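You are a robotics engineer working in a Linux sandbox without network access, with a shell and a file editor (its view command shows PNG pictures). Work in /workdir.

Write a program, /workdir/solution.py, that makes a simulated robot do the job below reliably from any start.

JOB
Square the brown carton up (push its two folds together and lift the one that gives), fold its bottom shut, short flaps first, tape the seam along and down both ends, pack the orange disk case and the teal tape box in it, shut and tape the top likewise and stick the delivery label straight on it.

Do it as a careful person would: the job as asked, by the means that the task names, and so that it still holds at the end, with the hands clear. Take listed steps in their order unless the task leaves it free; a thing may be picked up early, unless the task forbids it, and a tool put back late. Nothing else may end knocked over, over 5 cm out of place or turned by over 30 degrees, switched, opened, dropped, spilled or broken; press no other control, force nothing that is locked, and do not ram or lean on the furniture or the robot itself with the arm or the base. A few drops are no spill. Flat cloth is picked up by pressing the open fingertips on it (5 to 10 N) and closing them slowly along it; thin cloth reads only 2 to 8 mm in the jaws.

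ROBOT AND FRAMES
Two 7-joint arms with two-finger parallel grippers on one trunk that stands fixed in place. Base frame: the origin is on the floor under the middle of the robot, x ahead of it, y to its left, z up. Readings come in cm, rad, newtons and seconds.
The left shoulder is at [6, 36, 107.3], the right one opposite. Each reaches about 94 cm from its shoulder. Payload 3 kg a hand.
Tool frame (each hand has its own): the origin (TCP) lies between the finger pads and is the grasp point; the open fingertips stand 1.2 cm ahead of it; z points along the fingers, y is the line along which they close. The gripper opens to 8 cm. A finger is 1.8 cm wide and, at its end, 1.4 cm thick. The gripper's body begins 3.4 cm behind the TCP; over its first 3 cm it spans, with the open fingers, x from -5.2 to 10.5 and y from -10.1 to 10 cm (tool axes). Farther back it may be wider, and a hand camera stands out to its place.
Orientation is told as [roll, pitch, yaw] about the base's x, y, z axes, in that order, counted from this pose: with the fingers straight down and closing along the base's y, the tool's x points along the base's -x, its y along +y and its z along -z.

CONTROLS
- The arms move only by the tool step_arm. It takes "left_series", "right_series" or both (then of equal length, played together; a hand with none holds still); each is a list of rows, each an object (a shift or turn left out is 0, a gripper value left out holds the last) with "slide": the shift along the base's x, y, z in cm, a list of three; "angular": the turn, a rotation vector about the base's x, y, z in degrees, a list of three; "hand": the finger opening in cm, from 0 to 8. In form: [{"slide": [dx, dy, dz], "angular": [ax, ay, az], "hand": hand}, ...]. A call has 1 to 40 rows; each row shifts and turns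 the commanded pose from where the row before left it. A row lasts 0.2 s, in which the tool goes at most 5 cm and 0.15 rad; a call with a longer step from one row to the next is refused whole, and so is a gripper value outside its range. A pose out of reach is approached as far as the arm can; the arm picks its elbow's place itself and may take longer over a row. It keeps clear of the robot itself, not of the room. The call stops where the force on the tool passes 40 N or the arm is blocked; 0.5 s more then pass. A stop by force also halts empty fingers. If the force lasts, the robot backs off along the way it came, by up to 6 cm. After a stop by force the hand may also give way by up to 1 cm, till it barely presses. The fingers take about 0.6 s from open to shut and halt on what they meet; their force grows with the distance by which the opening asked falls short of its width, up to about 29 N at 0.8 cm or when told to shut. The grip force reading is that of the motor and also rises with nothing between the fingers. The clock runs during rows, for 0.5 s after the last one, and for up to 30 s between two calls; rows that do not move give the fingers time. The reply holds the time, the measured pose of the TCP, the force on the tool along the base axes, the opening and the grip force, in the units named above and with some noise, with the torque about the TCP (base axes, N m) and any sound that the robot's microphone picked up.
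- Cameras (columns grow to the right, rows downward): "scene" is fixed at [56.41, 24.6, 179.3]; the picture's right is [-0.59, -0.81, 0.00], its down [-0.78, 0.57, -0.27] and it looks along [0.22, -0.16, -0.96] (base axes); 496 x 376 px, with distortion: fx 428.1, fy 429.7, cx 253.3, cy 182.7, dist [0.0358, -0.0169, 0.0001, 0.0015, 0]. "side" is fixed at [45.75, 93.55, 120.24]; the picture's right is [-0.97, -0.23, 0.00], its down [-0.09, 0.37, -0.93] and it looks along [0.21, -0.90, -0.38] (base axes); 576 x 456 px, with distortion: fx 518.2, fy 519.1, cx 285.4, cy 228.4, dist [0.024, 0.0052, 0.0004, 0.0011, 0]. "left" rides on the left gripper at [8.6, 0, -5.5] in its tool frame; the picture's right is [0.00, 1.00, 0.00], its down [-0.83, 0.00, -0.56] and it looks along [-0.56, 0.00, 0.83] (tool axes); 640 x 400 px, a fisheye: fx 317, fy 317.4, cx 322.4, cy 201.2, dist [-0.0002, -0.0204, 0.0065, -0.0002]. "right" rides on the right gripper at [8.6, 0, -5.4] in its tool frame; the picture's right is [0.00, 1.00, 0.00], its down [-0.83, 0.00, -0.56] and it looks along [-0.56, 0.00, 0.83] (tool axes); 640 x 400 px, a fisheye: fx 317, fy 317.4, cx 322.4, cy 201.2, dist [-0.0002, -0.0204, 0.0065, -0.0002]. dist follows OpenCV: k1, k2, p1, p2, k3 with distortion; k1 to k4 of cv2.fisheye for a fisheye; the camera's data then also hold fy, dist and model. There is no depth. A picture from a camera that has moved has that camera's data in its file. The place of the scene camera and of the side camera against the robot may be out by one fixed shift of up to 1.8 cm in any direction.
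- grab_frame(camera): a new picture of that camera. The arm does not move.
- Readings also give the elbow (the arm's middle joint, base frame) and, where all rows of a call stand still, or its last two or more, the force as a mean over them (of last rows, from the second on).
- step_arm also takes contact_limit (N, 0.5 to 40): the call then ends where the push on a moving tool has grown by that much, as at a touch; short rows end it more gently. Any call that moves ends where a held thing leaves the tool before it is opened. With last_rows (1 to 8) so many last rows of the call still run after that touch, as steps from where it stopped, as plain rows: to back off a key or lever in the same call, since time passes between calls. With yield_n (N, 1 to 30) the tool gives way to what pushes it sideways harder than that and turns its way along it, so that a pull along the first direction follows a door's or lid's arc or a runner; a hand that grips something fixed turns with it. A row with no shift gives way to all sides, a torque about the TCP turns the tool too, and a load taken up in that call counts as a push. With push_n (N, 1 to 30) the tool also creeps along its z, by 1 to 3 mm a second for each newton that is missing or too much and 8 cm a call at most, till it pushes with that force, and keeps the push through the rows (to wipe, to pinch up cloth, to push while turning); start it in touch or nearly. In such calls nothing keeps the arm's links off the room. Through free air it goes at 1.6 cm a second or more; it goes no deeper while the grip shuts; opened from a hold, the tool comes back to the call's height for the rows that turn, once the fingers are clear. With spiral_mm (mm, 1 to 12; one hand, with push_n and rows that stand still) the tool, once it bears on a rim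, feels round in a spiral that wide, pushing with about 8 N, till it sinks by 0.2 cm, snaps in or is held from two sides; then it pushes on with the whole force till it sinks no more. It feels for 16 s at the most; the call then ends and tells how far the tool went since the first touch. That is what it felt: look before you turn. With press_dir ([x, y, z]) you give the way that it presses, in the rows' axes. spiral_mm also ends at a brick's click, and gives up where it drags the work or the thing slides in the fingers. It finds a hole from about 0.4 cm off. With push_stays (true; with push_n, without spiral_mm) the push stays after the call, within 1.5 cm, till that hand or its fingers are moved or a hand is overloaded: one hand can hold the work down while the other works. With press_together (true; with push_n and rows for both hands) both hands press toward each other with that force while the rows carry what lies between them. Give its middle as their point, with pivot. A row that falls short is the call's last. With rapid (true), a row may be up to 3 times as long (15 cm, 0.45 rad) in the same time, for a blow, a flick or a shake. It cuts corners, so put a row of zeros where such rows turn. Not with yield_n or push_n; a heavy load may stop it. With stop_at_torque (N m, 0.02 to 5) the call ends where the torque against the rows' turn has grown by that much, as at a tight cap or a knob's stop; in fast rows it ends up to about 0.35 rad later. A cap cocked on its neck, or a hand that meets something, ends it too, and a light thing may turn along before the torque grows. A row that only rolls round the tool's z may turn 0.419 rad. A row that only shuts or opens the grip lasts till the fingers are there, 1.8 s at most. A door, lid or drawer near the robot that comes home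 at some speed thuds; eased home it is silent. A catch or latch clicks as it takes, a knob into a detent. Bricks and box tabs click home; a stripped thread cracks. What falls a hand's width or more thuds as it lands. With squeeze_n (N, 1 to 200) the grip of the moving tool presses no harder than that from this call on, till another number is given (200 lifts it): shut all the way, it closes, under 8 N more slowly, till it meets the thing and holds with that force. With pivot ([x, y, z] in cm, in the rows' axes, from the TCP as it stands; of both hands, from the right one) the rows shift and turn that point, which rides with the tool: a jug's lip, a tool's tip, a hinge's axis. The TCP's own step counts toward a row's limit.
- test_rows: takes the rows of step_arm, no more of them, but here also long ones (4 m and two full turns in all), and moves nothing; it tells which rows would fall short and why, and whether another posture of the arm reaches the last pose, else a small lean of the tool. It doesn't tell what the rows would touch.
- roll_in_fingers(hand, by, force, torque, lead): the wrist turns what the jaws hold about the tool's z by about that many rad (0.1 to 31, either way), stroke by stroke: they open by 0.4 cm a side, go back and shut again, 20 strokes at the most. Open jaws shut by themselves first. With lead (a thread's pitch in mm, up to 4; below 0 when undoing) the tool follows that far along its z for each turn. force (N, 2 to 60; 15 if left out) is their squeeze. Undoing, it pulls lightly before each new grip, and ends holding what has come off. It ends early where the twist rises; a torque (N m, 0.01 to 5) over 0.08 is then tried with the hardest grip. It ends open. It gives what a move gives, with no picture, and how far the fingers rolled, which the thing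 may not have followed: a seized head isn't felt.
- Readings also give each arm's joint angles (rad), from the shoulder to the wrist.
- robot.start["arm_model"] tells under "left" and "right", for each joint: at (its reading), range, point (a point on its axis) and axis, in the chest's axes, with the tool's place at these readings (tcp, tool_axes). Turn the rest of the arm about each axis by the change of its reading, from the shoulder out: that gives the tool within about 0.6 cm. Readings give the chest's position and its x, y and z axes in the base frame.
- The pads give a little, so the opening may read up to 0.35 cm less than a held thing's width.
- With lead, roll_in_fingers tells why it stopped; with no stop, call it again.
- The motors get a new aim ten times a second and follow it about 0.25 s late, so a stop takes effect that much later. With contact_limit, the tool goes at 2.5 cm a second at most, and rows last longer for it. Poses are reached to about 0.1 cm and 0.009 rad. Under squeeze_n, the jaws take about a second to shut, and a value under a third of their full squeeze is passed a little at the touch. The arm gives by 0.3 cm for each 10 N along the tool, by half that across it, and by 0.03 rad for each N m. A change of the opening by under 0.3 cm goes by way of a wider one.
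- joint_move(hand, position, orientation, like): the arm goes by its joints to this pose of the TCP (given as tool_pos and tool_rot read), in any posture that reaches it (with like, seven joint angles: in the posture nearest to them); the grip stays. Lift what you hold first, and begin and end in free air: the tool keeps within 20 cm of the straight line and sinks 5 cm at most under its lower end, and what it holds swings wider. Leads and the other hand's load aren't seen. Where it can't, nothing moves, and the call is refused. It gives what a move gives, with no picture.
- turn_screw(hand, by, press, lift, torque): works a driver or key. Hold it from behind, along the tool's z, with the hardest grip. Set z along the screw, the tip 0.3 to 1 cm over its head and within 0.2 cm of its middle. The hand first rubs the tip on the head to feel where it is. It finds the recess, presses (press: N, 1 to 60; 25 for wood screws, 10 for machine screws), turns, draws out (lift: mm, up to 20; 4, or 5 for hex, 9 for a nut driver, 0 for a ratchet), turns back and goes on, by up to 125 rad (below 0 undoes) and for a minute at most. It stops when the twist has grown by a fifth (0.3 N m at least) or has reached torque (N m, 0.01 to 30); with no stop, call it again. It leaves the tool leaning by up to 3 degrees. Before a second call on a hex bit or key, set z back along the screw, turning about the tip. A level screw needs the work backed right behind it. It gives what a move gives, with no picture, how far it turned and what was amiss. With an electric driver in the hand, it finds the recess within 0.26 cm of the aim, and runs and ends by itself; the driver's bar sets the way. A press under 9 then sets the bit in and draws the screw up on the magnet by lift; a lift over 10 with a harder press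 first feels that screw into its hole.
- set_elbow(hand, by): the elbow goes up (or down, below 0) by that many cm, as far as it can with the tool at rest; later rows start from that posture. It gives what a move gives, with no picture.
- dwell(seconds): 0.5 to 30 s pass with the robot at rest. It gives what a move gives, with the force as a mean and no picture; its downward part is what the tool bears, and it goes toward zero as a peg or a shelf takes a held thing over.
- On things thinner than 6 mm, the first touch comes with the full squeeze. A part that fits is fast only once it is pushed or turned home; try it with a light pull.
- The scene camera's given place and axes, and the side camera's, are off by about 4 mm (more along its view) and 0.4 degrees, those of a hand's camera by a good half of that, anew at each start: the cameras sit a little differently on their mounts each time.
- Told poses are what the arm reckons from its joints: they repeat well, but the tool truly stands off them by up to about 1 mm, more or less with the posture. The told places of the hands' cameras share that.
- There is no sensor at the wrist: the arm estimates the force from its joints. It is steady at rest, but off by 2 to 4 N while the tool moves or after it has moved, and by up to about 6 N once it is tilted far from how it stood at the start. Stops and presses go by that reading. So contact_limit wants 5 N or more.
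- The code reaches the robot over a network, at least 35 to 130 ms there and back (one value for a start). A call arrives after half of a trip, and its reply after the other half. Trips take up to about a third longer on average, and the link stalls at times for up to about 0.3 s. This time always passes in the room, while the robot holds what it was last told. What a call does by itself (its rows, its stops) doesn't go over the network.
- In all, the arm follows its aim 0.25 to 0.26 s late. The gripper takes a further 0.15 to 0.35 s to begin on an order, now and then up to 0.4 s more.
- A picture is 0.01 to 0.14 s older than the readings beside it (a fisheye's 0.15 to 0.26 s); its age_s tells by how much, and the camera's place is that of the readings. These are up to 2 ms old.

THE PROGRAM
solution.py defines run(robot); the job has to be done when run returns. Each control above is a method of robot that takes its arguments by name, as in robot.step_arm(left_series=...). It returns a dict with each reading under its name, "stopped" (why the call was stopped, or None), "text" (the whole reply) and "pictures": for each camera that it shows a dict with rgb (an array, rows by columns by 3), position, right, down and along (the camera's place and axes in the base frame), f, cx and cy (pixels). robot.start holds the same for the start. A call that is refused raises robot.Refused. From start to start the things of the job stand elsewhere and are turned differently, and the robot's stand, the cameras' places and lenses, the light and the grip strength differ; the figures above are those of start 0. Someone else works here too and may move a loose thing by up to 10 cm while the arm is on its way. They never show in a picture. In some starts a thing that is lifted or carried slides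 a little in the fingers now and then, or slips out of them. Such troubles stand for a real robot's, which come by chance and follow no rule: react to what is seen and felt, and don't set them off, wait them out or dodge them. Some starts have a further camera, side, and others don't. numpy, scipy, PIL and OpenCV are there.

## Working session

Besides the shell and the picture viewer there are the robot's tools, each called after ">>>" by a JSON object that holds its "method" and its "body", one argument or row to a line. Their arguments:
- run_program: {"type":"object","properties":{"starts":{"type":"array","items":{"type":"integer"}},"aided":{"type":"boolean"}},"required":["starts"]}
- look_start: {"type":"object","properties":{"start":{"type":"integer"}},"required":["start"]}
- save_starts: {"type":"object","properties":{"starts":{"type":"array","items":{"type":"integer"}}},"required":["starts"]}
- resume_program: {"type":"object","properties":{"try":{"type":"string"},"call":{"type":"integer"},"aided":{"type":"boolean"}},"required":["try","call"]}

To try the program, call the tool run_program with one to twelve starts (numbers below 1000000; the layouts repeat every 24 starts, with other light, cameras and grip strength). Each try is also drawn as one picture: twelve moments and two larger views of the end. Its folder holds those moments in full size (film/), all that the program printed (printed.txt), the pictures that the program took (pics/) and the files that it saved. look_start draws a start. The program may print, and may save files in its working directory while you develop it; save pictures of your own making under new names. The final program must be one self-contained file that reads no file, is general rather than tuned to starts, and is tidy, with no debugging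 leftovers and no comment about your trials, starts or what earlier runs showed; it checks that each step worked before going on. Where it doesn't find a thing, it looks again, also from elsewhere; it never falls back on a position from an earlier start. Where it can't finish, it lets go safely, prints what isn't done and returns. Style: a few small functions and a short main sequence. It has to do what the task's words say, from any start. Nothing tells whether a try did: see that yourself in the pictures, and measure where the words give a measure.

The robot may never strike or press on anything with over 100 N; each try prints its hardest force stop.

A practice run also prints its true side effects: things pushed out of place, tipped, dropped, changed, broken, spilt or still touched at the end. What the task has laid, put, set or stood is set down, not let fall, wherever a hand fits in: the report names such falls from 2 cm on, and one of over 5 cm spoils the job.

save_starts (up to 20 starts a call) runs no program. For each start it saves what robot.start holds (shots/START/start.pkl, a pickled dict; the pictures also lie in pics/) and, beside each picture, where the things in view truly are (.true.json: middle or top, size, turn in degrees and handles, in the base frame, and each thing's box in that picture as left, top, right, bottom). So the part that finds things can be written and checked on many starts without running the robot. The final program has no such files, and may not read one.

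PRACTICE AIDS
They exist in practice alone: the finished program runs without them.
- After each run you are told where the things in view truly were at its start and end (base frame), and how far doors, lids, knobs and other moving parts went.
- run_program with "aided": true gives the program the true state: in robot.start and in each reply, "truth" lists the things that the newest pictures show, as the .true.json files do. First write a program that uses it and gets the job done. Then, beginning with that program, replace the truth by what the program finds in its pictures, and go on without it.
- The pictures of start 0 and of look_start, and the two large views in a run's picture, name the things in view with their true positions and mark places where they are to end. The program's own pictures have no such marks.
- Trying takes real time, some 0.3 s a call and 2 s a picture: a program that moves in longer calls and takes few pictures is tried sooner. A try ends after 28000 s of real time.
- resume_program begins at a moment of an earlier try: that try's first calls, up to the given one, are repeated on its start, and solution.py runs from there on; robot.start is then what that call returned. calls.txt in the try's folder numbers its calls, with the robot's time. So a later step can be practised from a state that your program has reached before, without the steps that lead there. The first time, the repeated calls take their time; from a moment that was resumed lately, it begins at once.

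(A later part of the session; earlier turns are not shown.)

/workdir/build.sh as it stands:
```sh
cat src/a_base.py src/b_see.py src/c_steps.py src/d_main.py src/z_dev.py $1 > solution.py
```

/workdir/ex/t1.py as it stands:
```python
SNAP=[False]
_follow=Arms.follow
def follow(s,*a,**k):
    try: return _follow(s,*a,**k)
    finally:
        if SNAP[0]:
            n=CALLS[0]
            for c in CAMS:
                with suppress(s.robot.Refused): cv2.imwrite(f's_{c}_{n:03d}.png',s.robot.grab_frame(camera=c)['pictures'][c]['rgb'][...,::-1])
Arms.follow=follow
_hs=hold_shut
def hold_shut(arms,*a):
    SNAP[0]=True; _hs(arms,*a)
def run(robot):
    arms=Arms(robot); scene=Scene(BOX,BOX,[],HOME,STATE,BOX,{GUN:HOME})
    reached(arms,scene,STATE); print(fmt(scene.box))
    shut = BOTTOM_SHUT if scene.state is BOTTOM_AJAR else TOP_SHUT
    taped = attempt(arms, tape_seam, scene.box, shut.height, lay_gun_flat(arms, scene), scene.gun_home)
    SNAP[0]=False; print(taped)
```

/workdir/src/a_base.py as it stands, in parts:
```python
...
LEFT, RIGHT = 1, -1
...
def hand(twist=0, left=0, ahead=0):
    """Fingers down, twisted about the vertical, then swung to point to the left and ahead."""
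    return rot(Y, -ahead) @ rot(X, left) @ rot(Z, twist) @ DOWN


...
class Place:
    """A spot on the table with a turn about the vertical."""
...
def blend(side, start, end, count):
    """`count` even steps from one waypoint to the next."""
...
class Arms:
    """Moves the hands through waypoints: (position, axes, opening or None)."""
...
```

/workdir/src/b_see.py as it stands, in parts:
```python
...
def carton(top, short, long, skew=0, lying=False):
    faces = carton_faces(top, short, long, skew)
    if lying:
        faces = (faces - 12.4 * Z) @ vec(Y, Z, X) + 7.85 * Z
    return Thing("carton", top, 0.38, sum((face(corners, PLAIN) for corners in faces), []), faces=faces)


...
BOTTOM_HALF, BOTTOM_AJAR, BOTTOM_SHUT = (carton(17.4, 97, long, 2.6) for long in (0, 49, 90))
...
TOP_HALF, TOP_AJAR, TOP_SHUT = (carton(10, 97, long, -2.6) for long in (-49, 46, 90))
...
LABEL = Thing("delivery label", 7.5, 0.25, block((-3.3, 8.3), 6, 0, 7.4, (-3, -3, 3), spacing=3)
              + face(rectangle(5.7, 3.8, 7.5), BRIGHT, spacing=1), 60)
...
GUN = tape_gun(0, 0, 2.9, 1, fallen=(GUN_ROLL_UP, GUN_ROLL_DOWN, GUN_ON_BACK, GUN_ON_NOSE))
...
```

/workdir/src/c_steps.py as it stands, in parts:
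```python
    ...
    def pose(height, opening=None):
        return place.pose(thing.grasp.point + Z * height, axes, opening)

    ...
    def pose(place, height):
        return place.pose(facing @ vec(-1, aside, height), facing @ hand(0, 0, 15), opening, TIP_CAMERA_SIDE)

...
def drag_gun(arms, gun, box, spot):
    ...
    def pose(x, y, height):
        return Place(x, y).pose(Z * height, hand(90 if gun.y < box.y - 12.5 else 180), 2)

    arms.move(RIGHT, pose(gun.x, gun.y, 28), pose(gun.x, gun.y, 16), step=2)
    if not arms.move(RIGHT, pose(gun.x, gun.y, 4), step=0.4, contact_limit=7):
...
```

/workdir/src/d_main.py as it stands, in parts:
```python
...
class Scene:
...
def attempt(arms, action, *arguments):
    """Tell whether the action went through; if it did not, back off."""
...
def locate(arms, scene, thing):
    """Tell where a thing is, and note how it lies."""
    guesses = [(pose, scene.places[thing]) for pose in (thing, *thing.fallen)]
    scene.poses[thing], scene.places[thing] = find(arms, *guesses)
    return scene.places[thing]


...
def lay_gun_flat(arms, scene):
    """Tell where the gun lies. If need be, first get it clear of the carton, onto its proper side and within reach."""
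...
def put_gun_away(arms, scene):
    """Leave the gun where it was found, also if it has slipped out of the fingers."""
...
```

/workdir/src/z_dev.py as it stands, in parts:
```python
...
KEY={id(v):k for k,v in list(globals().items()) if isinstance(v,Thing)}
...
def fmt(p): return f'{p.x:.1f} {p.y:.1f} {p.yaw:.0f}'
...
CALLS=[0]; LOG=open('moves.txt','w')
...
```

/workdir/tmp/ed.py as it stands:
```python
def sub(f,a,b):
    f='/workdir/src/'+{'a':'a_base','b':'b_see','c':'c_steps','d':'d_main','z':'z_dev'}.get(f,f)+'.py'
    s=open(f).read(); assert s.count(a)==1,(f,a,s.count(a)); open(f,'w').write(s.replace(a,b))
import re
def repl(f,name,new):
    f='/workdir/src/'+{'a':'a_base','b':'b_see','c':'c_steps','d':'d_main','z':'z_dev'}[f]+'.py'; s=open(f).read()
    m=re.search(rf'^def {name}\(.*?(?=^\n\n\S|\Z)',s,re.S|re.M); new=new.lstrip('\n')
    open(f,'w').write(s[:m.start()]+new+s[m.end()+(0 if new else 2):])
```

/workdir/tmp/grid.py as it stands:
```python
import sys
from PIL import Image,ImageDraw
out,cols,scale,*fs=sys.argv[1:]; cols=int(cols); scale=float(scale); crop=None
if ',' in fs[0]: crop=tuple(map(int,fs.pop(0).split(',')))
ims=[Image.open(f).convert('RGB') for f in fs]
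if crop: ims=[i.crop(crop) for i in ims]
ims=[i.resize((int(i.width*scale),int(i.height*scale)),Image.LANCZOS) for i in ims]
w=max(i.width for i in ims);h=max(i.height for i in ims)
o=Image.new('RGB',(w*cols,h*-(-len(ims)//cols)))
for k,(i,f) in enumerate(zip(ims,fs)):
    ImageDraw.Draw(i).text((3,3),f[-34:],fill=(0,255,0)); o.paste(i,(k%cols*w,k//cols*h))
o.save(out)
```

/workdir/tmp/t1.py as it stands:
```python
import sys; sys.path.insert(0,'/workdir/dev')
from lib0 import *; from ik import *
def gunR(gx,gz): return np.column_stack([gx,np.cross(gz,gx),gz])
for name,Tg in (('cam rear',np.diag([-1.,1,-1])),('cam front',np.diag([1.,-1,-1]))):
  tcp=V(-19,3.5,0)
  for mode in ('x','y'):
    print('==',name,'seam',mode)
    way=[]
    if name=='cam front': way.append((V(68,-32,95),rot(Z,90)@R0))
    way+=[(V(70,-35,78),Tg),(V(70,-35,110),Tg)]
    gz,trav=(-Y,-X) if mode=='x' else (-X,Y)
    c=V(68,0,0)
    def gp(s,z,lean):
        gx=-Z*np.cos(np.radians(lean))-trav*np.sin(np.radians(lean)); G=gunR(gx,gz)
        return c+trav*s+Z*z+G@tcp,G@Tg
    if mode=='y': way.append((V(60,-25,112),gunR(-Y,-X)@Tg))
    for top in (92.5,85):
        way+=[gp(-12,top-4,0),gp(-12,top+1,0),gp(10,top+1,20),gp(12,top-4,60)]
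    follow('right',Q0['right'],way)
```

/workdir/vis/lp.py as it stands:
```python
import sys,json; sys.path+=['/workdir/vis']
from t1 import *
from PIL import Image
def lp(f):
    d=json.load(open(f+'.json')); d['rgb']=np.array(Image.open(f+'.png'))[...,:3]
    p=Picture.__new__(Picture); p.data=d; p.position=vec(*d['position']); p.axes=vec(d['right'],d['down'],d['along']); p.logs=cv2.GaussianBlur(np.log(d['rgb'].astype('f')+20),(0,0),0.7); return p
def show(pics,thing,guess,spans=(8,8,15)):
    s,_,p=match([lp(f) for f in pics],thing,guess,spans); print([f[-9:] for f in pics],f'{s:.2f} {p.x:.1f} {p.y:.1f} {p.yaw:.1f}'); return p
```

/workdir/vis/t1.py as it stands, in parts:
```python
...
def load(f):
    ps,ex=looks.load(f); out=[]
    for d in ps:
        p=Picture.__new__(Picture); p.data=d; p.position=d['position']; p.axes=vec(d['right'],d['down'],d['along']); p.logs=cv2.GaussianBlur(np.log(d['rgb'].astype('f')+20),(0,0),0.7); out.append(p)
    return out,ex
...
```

View /workdir/tmp/check095.png

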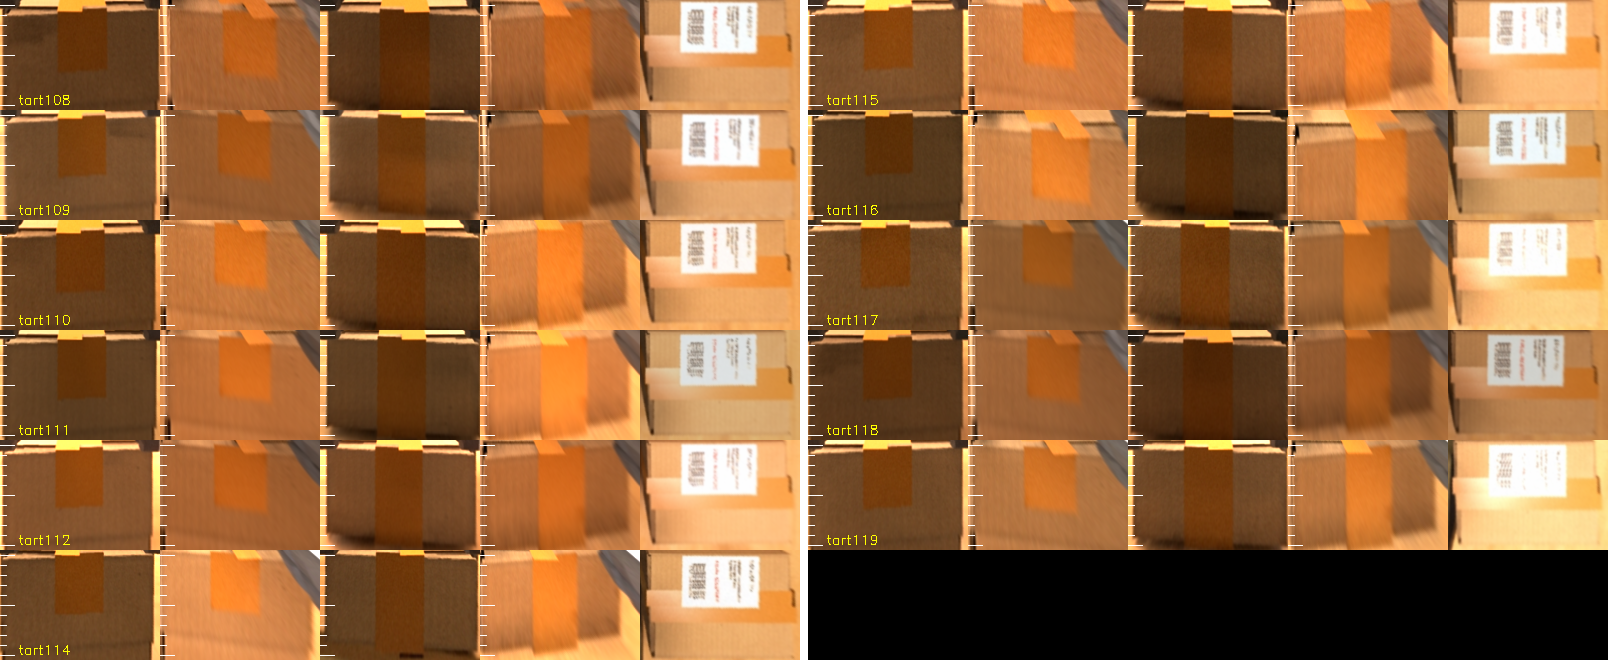

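View /workdir/runs/095_start119/film.png

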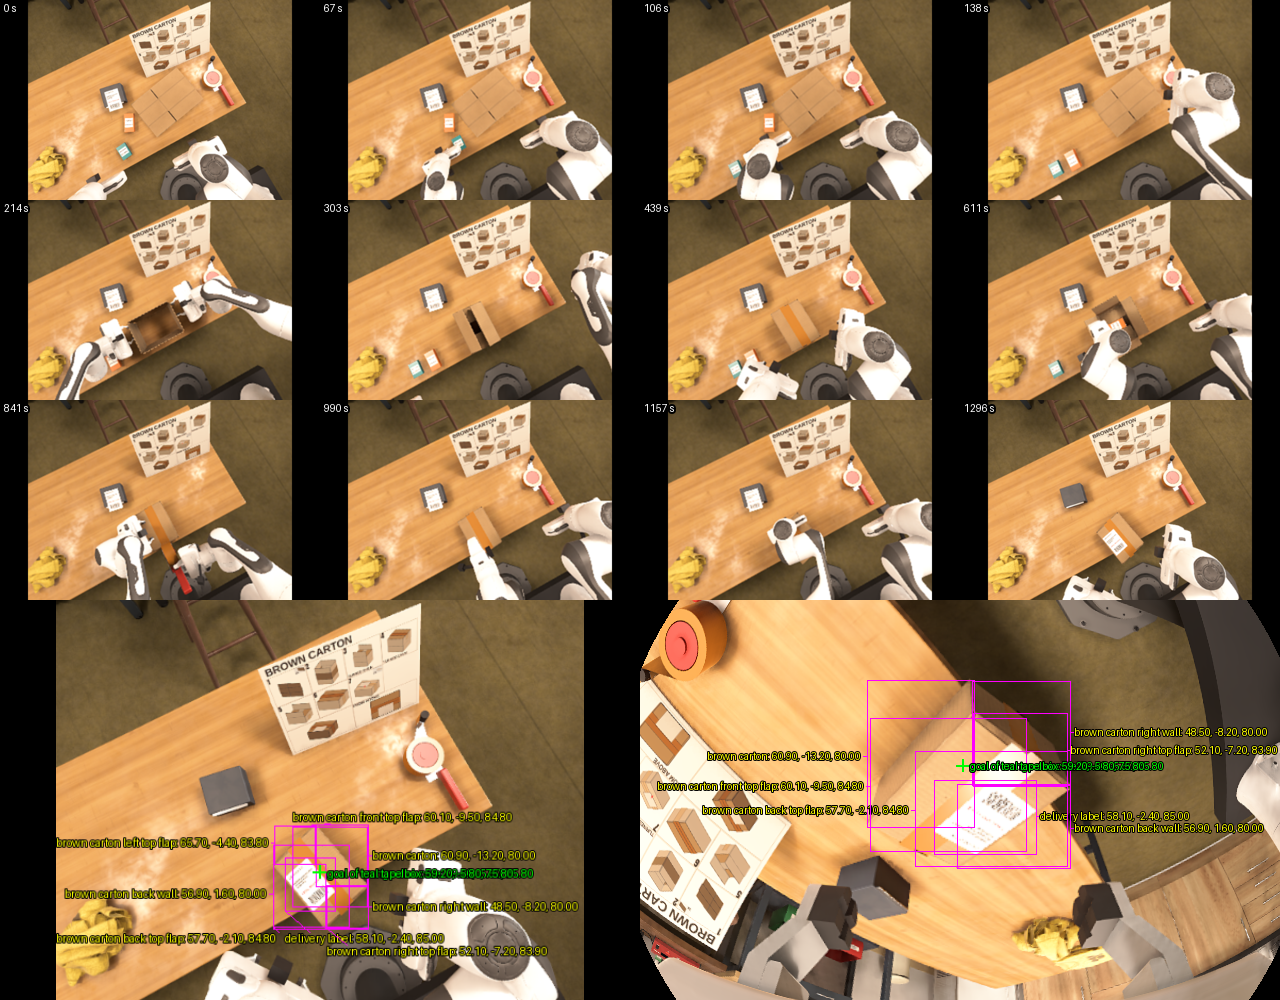

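View /workdir/runs/095_start113/film.png

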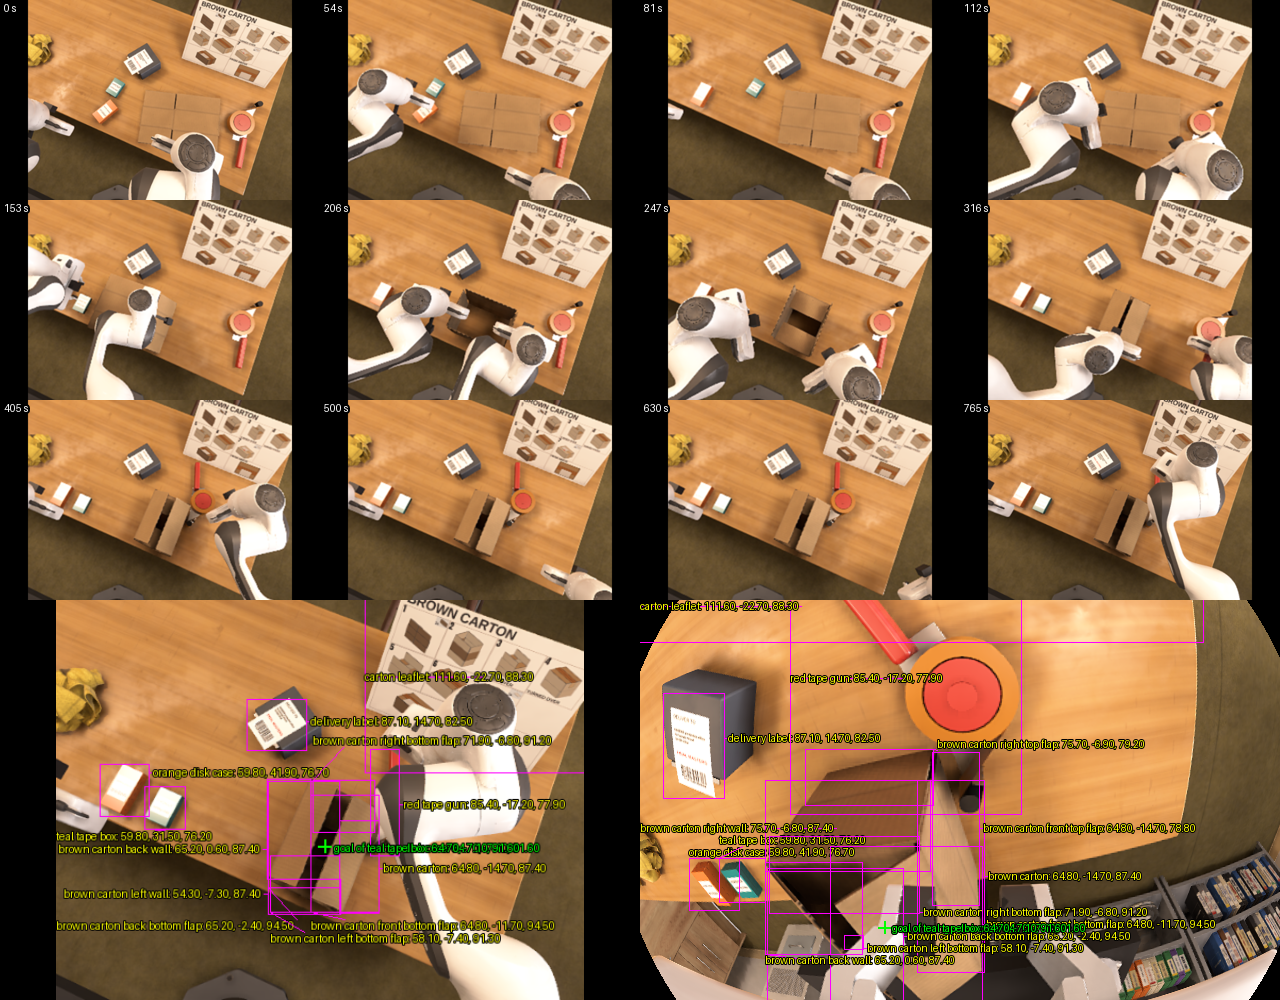

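```bash
cd /workdir; ls runs/095_start119/pics | grep png | tail -26 | tr '\n' ' '; cd vis; python3 - <<'EOF'
from lp import *
import glob
P='/workdir/runs/095_start119/pics/'
fs=[f[:-4] for f in sorted(glob.glob(P+'*.png'))][-26:]
for f in fs:
    if 'left' in f:
        pos=json.load(open(f+'.json'))['position']
        if pos[0]>62 and pos[1]>3: print(np.round(pos,1),end=' '); show([f],LABEL,Place(89,7.7,-10),(6,6,20))
for a,b in zip(fs,fs[1:]):
    if 'left' in a and 'right' in b and int(b[len(P):][:3])-int(a[len(P):][:3])==1: show([a,b],TOP_SHUT,Place(63,-7,5),(8,8,20))
EOF
sed -n 395,416p ../runs/095_start119/calls.txt | tr '\n' ';'; cat ../runs/095_start113/calls.txt | sed -n 140,200p | awk '{printf "%s %s %s;",$1,$2,substr($4,1,1)}'
```

```text
436_right.png 441_left.png 446_left.png 461_left.png 469_left.png 478_left.png 509_left.png 510_right.png 513_left.png 514_right.png 518_left.png 523_left.png 538_left.png 546_left.png 554_left.png 585_left.png 586_right.png 589_left.png 590_right.png 594_left.png 599_left.png 614_left.png 645_left.png 646_right.png 649_left.png 650_right.png [ 67.   15.4 107.5] ['/441_left'] 0.61 88.8 7.6 -10.0
[78.1 18.2 95.1] ['/446_left'] 0.61 88.9 7.9 -10.0
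[ 67.2  15.5 107.2] ['/518_left'] 0.61 88.8 7.6 -10.4
[78.3 18.3 95.3] ['/523_left'] 0.60 88.9 7.8 -9.7
[ 67.3  15.5 107.2] ['/594_left'] 0.62 88.8 7.6 -10.0
[78.2 18.2 95.3] ['/599_left'] 0.61 88.9 7.9 -10.3
['/509_left', '510_right'] 0.52 61.7 -6.9 1.7
['/513_left', '514_right'] 0.51 61.7 -7.0 2.2
['/585_left', '586_right'] 0.51 58.9 -5.8 12.8
['/589_left', '590_right'] 0.51 58.8 -5.8 13.1
['/645_left', '646_right'] 0.53 58.9 -5.9 12.8
['/649_left', '650_right'] 0.53 58.9 -5.9 12.8
395 926.2 s step_arm;396 930.8 s step_arm;397 932.0 s set_elbow;398 933.1 s dwell;399 933.2 s grab_frame;400 935.4 s step_arm;401 937.4 s step_arm;402 939.6 s step_arm;403 940.8 s step_arm;404 945.8 s step_arm;405 947.5 s step_arm;406 949.4 s step_arm;407 953.2 s step_arm;408 955.8 s step_arm;409 957.6 s step_arm;410 960.8 s step_arm;411 962.0 s step_arm;412 963.0 s dwell;413 963.1 s grab_frame;414 964.7 s step_arm;415 968.5 s step_arm;416 970.2 s step_arm;140 361.6 s;141 362.4 s;142 363.3 s;143 364.1 s;144 368.4 s;145 369.5 d;146 369.5 g;147 372.0 s;148 373.0 d;149 373.1 g;150 384.5 s;151 386.8 s;152 387.9 d;153 387.9 g;154 390.4 s;155 391.4 d;156 391.4 g;157 401.4 s;158 403.8 s;159 404.9 d;160 404.9 g;161 407.3 s;162 408.4 d;163 408.4 g;164 426.5 s;165 427.3 s;166 428.3 s;167 429.0 s;168 433.2 s;169 434.2 d;170 434.3 g;171 436.7 s;172 437.8 d;173 437.8 g;174 449.5 s;175 451.9 s;176 452.9 d;177 453.0 g;178 455.4 s;179 456.4 d;180 456.5 g;181 467.2 s;182 469.6 s;183 470.6 d;184 470.7 g;185 473.1 s;186 474.2 d;187 474.2 g;188 489.3 s;189 490.0 s;190 491.0 s;191 491.7 s;192 495.9 s;193 496.9 d;194 497.0 g;195 499.6 s;196 500.7 d;197 500.7 g;198 510.5 s;199 512.8 s;200 513.9 d;
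```

```bash
cd /workdir; python3 tmp/grid.py tmp/o.png 3 0.8 runs/095_start119/pics/{446,461,523,538,599,614}_left.png; cd vis; python3 - <<'EOF'
from lp import *
P='/workdir/runs/095_start119/pics/'
for f in ('446_left','523_left','599_left'):
    d=json.load(open(P+f+'.json')); print(f,np.round(d['position'],2),np.round(d['along'],3))
EOF
```

```text
446_left [78.13 18.19 95.1 ] [ 0.475 -0.661 -0.581]
523_left [78.33 18.26 95.31] [ 0.474 -0.657 -0.585]
599_left [78.24 18.21 95.27] [ 0.477 -0.654 -0.586]
```

View /workdir/tmp/o.png

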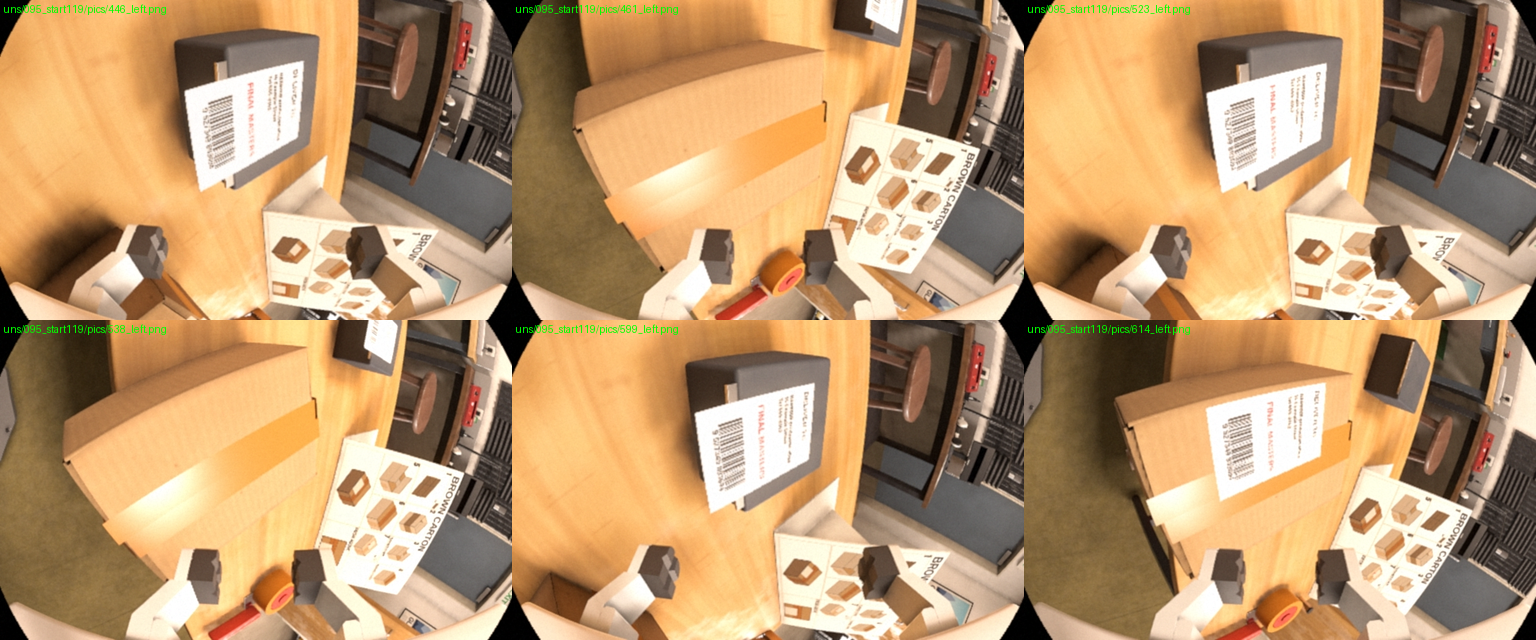

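```bash
cd /workdir/tmp; cat > e1.py <<'EOF'
from ed import *
sub('c','''        return Place(x, y).pose(Z * height, hand(90 if gun.y < box.y - 12.5 else 180), 2)

''','''        return Place(x, y).pose(Z * height, hand(twist), 2)

    # The hand's narrow side faces the nearest part of the carton.
    twist = 90 + np.degrees(np.arctan2(max(gun.x - box.x - 10.8, 0), max(box.y - gun.y - 7.8, 0)))
''')
EOF
python3 e1.py; cd ..; cat > ex/t.py <<'EOF'
_find=find
def find(arms,*g):
    t,p=_find(arms,*g)
    print('  ',f'#{CALLS[0]}',KEY[id(t)],fmt(p),flush=True)
    return t,p
def run(robot):
    arms=Arms(robot); BOX=Place(64.8,-7.1,1); HOME=Place(80.8,-38.2,8)
    scene=Scene(Place(65,-7),BOX,[],HOME,BOTTOM_AJAR,BOX,{GUN:Place(81,-19.5,-160)},{})
    try:
        gun=locate(arms,scene,GUN)
        for tw in (90,135,160,180):
            path=[arms.aim[RIGHT]]
            for h in (28,16,5): path+=blend(RIGHT,path[-1],Place(gun.x,gun.y).pose(Z*h,hand(tw)),12)
            print(tw,robot.test_rows(right_series=list(map(row,path,path[1:])))['text'][:420])
        g=lay_gun_flat(arms,scene); attempt(arms,take_gun,g,HOME); put_gun_away(arms,scene)
    except Failed as f: print('FAILED',f)
EOF
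sh build.sh ex/t.py; python3 -c "import solution"
```

```text
(no output)
```

>>> {"method": "resume_program", "body": {
  "try": "095_start113",
  "call": 163
}}

```text
start 113: the program ran to its end; ended at 876 s after 165 calls; force stops 0; side effects: none; picture: runs/096_start113/film.png
truly, at the start (base frame, cm): brown carton middle [68.8, -5.9, 75.2], turned -74.0 degrees; orange disk case middle [60.8, 19.7, 76.7], turned 65.0 degrees; brown carton inside top [64.8, -7.1, 82.8], turned -74.0 degrees; teal tape box middle [72.9, 20.8, 76.2], turned -98.0 degrees; delivery label middle [87.1, 14.7, 82.5], turned -123.0 degrees; brown carton back bottom flap middle [64.7, -22.7, 76.1], turned to 0.0 degrees (shut 90.0, open 0.0); brown carton front bottom flap middle [60.5, -8.3, 75.2], turned to 0.0 degrees (shut 90.0, open 0.0); brown carton left bottom flap middle [60.0, -5.3, 75.8], turned to 0.0 degrees (shut 90.0, open 0.0); brown carton right bottom flap middle [66.0, -25.5, 75.4], turned to -0.0 degrees (shut 90.0, open 0.0); brown carton back wall middle [73.0, -20.3, 76.1], turned to 178.0 degrees (shut 90.0, open 0.0); brown carton left wall middle [68.0, -3.0, 75.8], turned to 2.0 degrees (shut 90.0, open 0.0); brown carton right wall middle [73.9, -23.2, 75.4], turned to 2.0 degrees (shut 90.0, open 0.0); brown carton back top flap middle [81.3, -17.8, 76.1], turned to 0.0 degrees (shut 90.0, open 0.0); brown carton left top flap middle [75.9, -0.7, 75.8], turned to 0.0 degrees (shut 90.0, open 0.0); brown carton front top flap middle [77.1, -3.5, 75.2], turned to 0.0 degrees (shut 90.0, open 0.0); red tape gun middle [76.6, -39.8, 77.9], turned 8.0 degrees
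truly, at the end (base frame, cm): brown carton middle [64.8, -14.7, 87.4], turned 1.0 degrees; orange disk case middle [59.8, 41.9, 76.7], turned 89.0 degrees; brown carton inside top [64.7, -7.1, 91.6], turned 1.0 degrees; teal tape box middle [59.8, 31.5, 76.2], turned -90.0 degrees; delivery label middle [87.1, 14.7, 82.5], turned -123.0 degrees; brown carton right bottom flap middle [71.9, -6.8, 91.2], turned to 98.8 degrees (shut 90.0, open 0.0); brown carton front bottom flap middle [64.8, -11.7, 94.5], turned to 53.2 degrees (shut 90.0, open 0.0); brown carton right wall middle [75.7, -6.8, 87.4], turned to 87.4 degrees (shut 90.0, open 0.0); brown carton back bottom flap middle [65.2, -2.4, 94.5], turned to 53.2 degrees (shut 90.0, open 0.0); red tape gun middle [85.4, -17.2, 77.9], turned -160.0 degrees; brown carton right top flap middle [75.7, -6.9, 79.2], turned to -0.0 degrees (shut 90.0, open 0.0); brown carton left bottom flap middle [58.1, -7.4, 91.3], turned to 97.7 degrees (shut 90.0, open 0.0); brown carton front top flap middle [64.8, -14.7, 78.8], turned to 1.4 degrees (shut 90.0, open 0.0); brown carton back wall middle [65.2, 0.6, 87.4], turned to 92.6 degrees (shut 90.0, open 0.0); brown carton left wall middle [54.3, -7.3, 87.4], turned to 87.4 degrees (shut 90.0, open 0.0); carton leaflet middle [111.6, -22.7, 88.3], turned -90.0 degrees
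truly, parts that move: brown carton back bottom flap turns from 90 (shut) to 0 (open) degrees: 0 at the start, 0 to 90.5 on the way, 53.2 at the end; brown carton front bottom flap turns from 90 (shut) to 0 (open) degrees: 0 at the start, -2.1 to 90.5 on the way, 53.2 at the end; brown carton left bottom flap turns from 90 (shut) to 0 (open) degrees: 0 at the start, 0 to 164.5 on the way, 97.7 at the end; brown carton right bottom flap turns from 90 (shut) to 0 (open) degrees: -0 at the start, -0 to 166.2 on the way, 98.8 at the end; brown carton back wall turns from 90 (shut) to 0 (open) degrees: 178 at the start, 45 to 178 on the way, 92.6 at the end; brown carton left wall turns from 90 (shut) to 0 (open) degrees: 2 at the start, 2 to 135 on the way, 87.4 at the end; brown carton right wall turns from 90 (shut) to 0 (open) degrees: 2 at the start, 2 to 135 on the way, 87.4 at the end; brown carton back top flap turns from 90 (shut) to 0 (open) degrees: 0 at the start, 0 to 0.7 on the way, 0.3 at the end
ag_gun:782', 'move:157']
   REACH back_off 540 ['right hand out of reach, approached as far as the arm can: row 1 (row 1: joint 1 at its end (1 is at the shoulder); short by 0.7 cm and 0.0 rad)']
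   #62 GUN 82.5 -19.5 -159
   REACH drag_gun 782 ['right hand out of reach, approached as far as the arm can: row 21 (row 21: joint 1 at its end (1 is at the shoulder); short by 0.4 cm and 0.087 rad)']
drag_gun: a hand fell short of its pose
   at #63 ['drag_gun:782', 'move:157']
   REACH back_off 540 ['right hand out of reach, approached as far as the arm can: row 1 (row 1: joint 1 at its end (1 is at the shoulder); short by 0.7 cm and 0.0 rad)']
   #86 GUN 82.5 -19.5 -159
   REACH drag_gun 782 ['right hand out of reach, approached as far as the arm can: row 20 (row 20: joint 1 at its end (1 is at the shoulder); short by 0.3 cm and 0.052 rad)']
drag_gun: a hand fell short of its pose
   at #87 ['drag_gun:782', 'move:157']
   REACH back_off 540 ['right hand out of reach, approached as far as the arm can: row 1 (row 1: joint 1 at its end (1 is at the shoulder); short by 0.7 cm and 0.0 rad)']
   #110 GUN 82.5 -19.5 -159
   REACH drag_gun 782 ['right hand out of reach, approached as far as the arm can: row 20 (row 20: joint 1 at its end (1 is at the shoulder); short by 0.4 cm and 0.105 rad)']
drag_gun: a hand fell short of its pose
   at #111 ['drag_gun:782', 'move:157']
   REACH back_off 540 ['right hand out of reach, approached as far as the arm can: row 1 (row 1: joint 1 at its end (1 is at the shoulder); short by 0.7 cm and 0.0 rad)']
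   #134 GUN 82.5 -19.5 -159
   REACH drag_gun 782 ['right hand out of reach, approached as far as the arm can: row 20 (row 20: joint 1 at its end (1 is at the shoulder); short by 0.3 cm and 0.07 rad)']
drag_gun: a hand fell short of its pose
   at #135 ['drag_gun:782', 'move:157']
   REACH back_off 540 ['right hand out of reach, approached as far as the arm can: row 1 (row 1: joint 1 at its end (1 is at the shoulder); short by 0.7 cm and 0.0 rad)']
   #158 GUN 82.5 -19.5 -159
   REACH drag_gun 782 ['right hand out of reach, approached as far as the arm can: row 21 (row 21: joint 1 at its end (1 is at the shoulder); short by 0.4 cm and 0.087 rad)']
drag_gun: a hand fell short of its pose
   at #159 ['drag_gun:782', 'move:157']
   REACH back_off 540 ['right hand out of reach, approached as far as the arm can: row 1 (row 1: joint 1 at its end (1 is at the shoulder); short by 0.7 cm and 0.0 rad)']
FAILED the tape gun would not lie flat
```

```bash
cd /workdir; cp tmp/final_v6.py solution.py; cmp solution.py runs/095_start110/solution.py && echo "same as the file last run"; python3 -c "import solution; print(solution.run)"; grep -nE "open\(|pickle|truth|imwrite|DEV" solution.py; wc -l solution.py
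```

```text
same as the file last run
<function run at 0x7fbc1bbe3c40>
1085 solution.py
```

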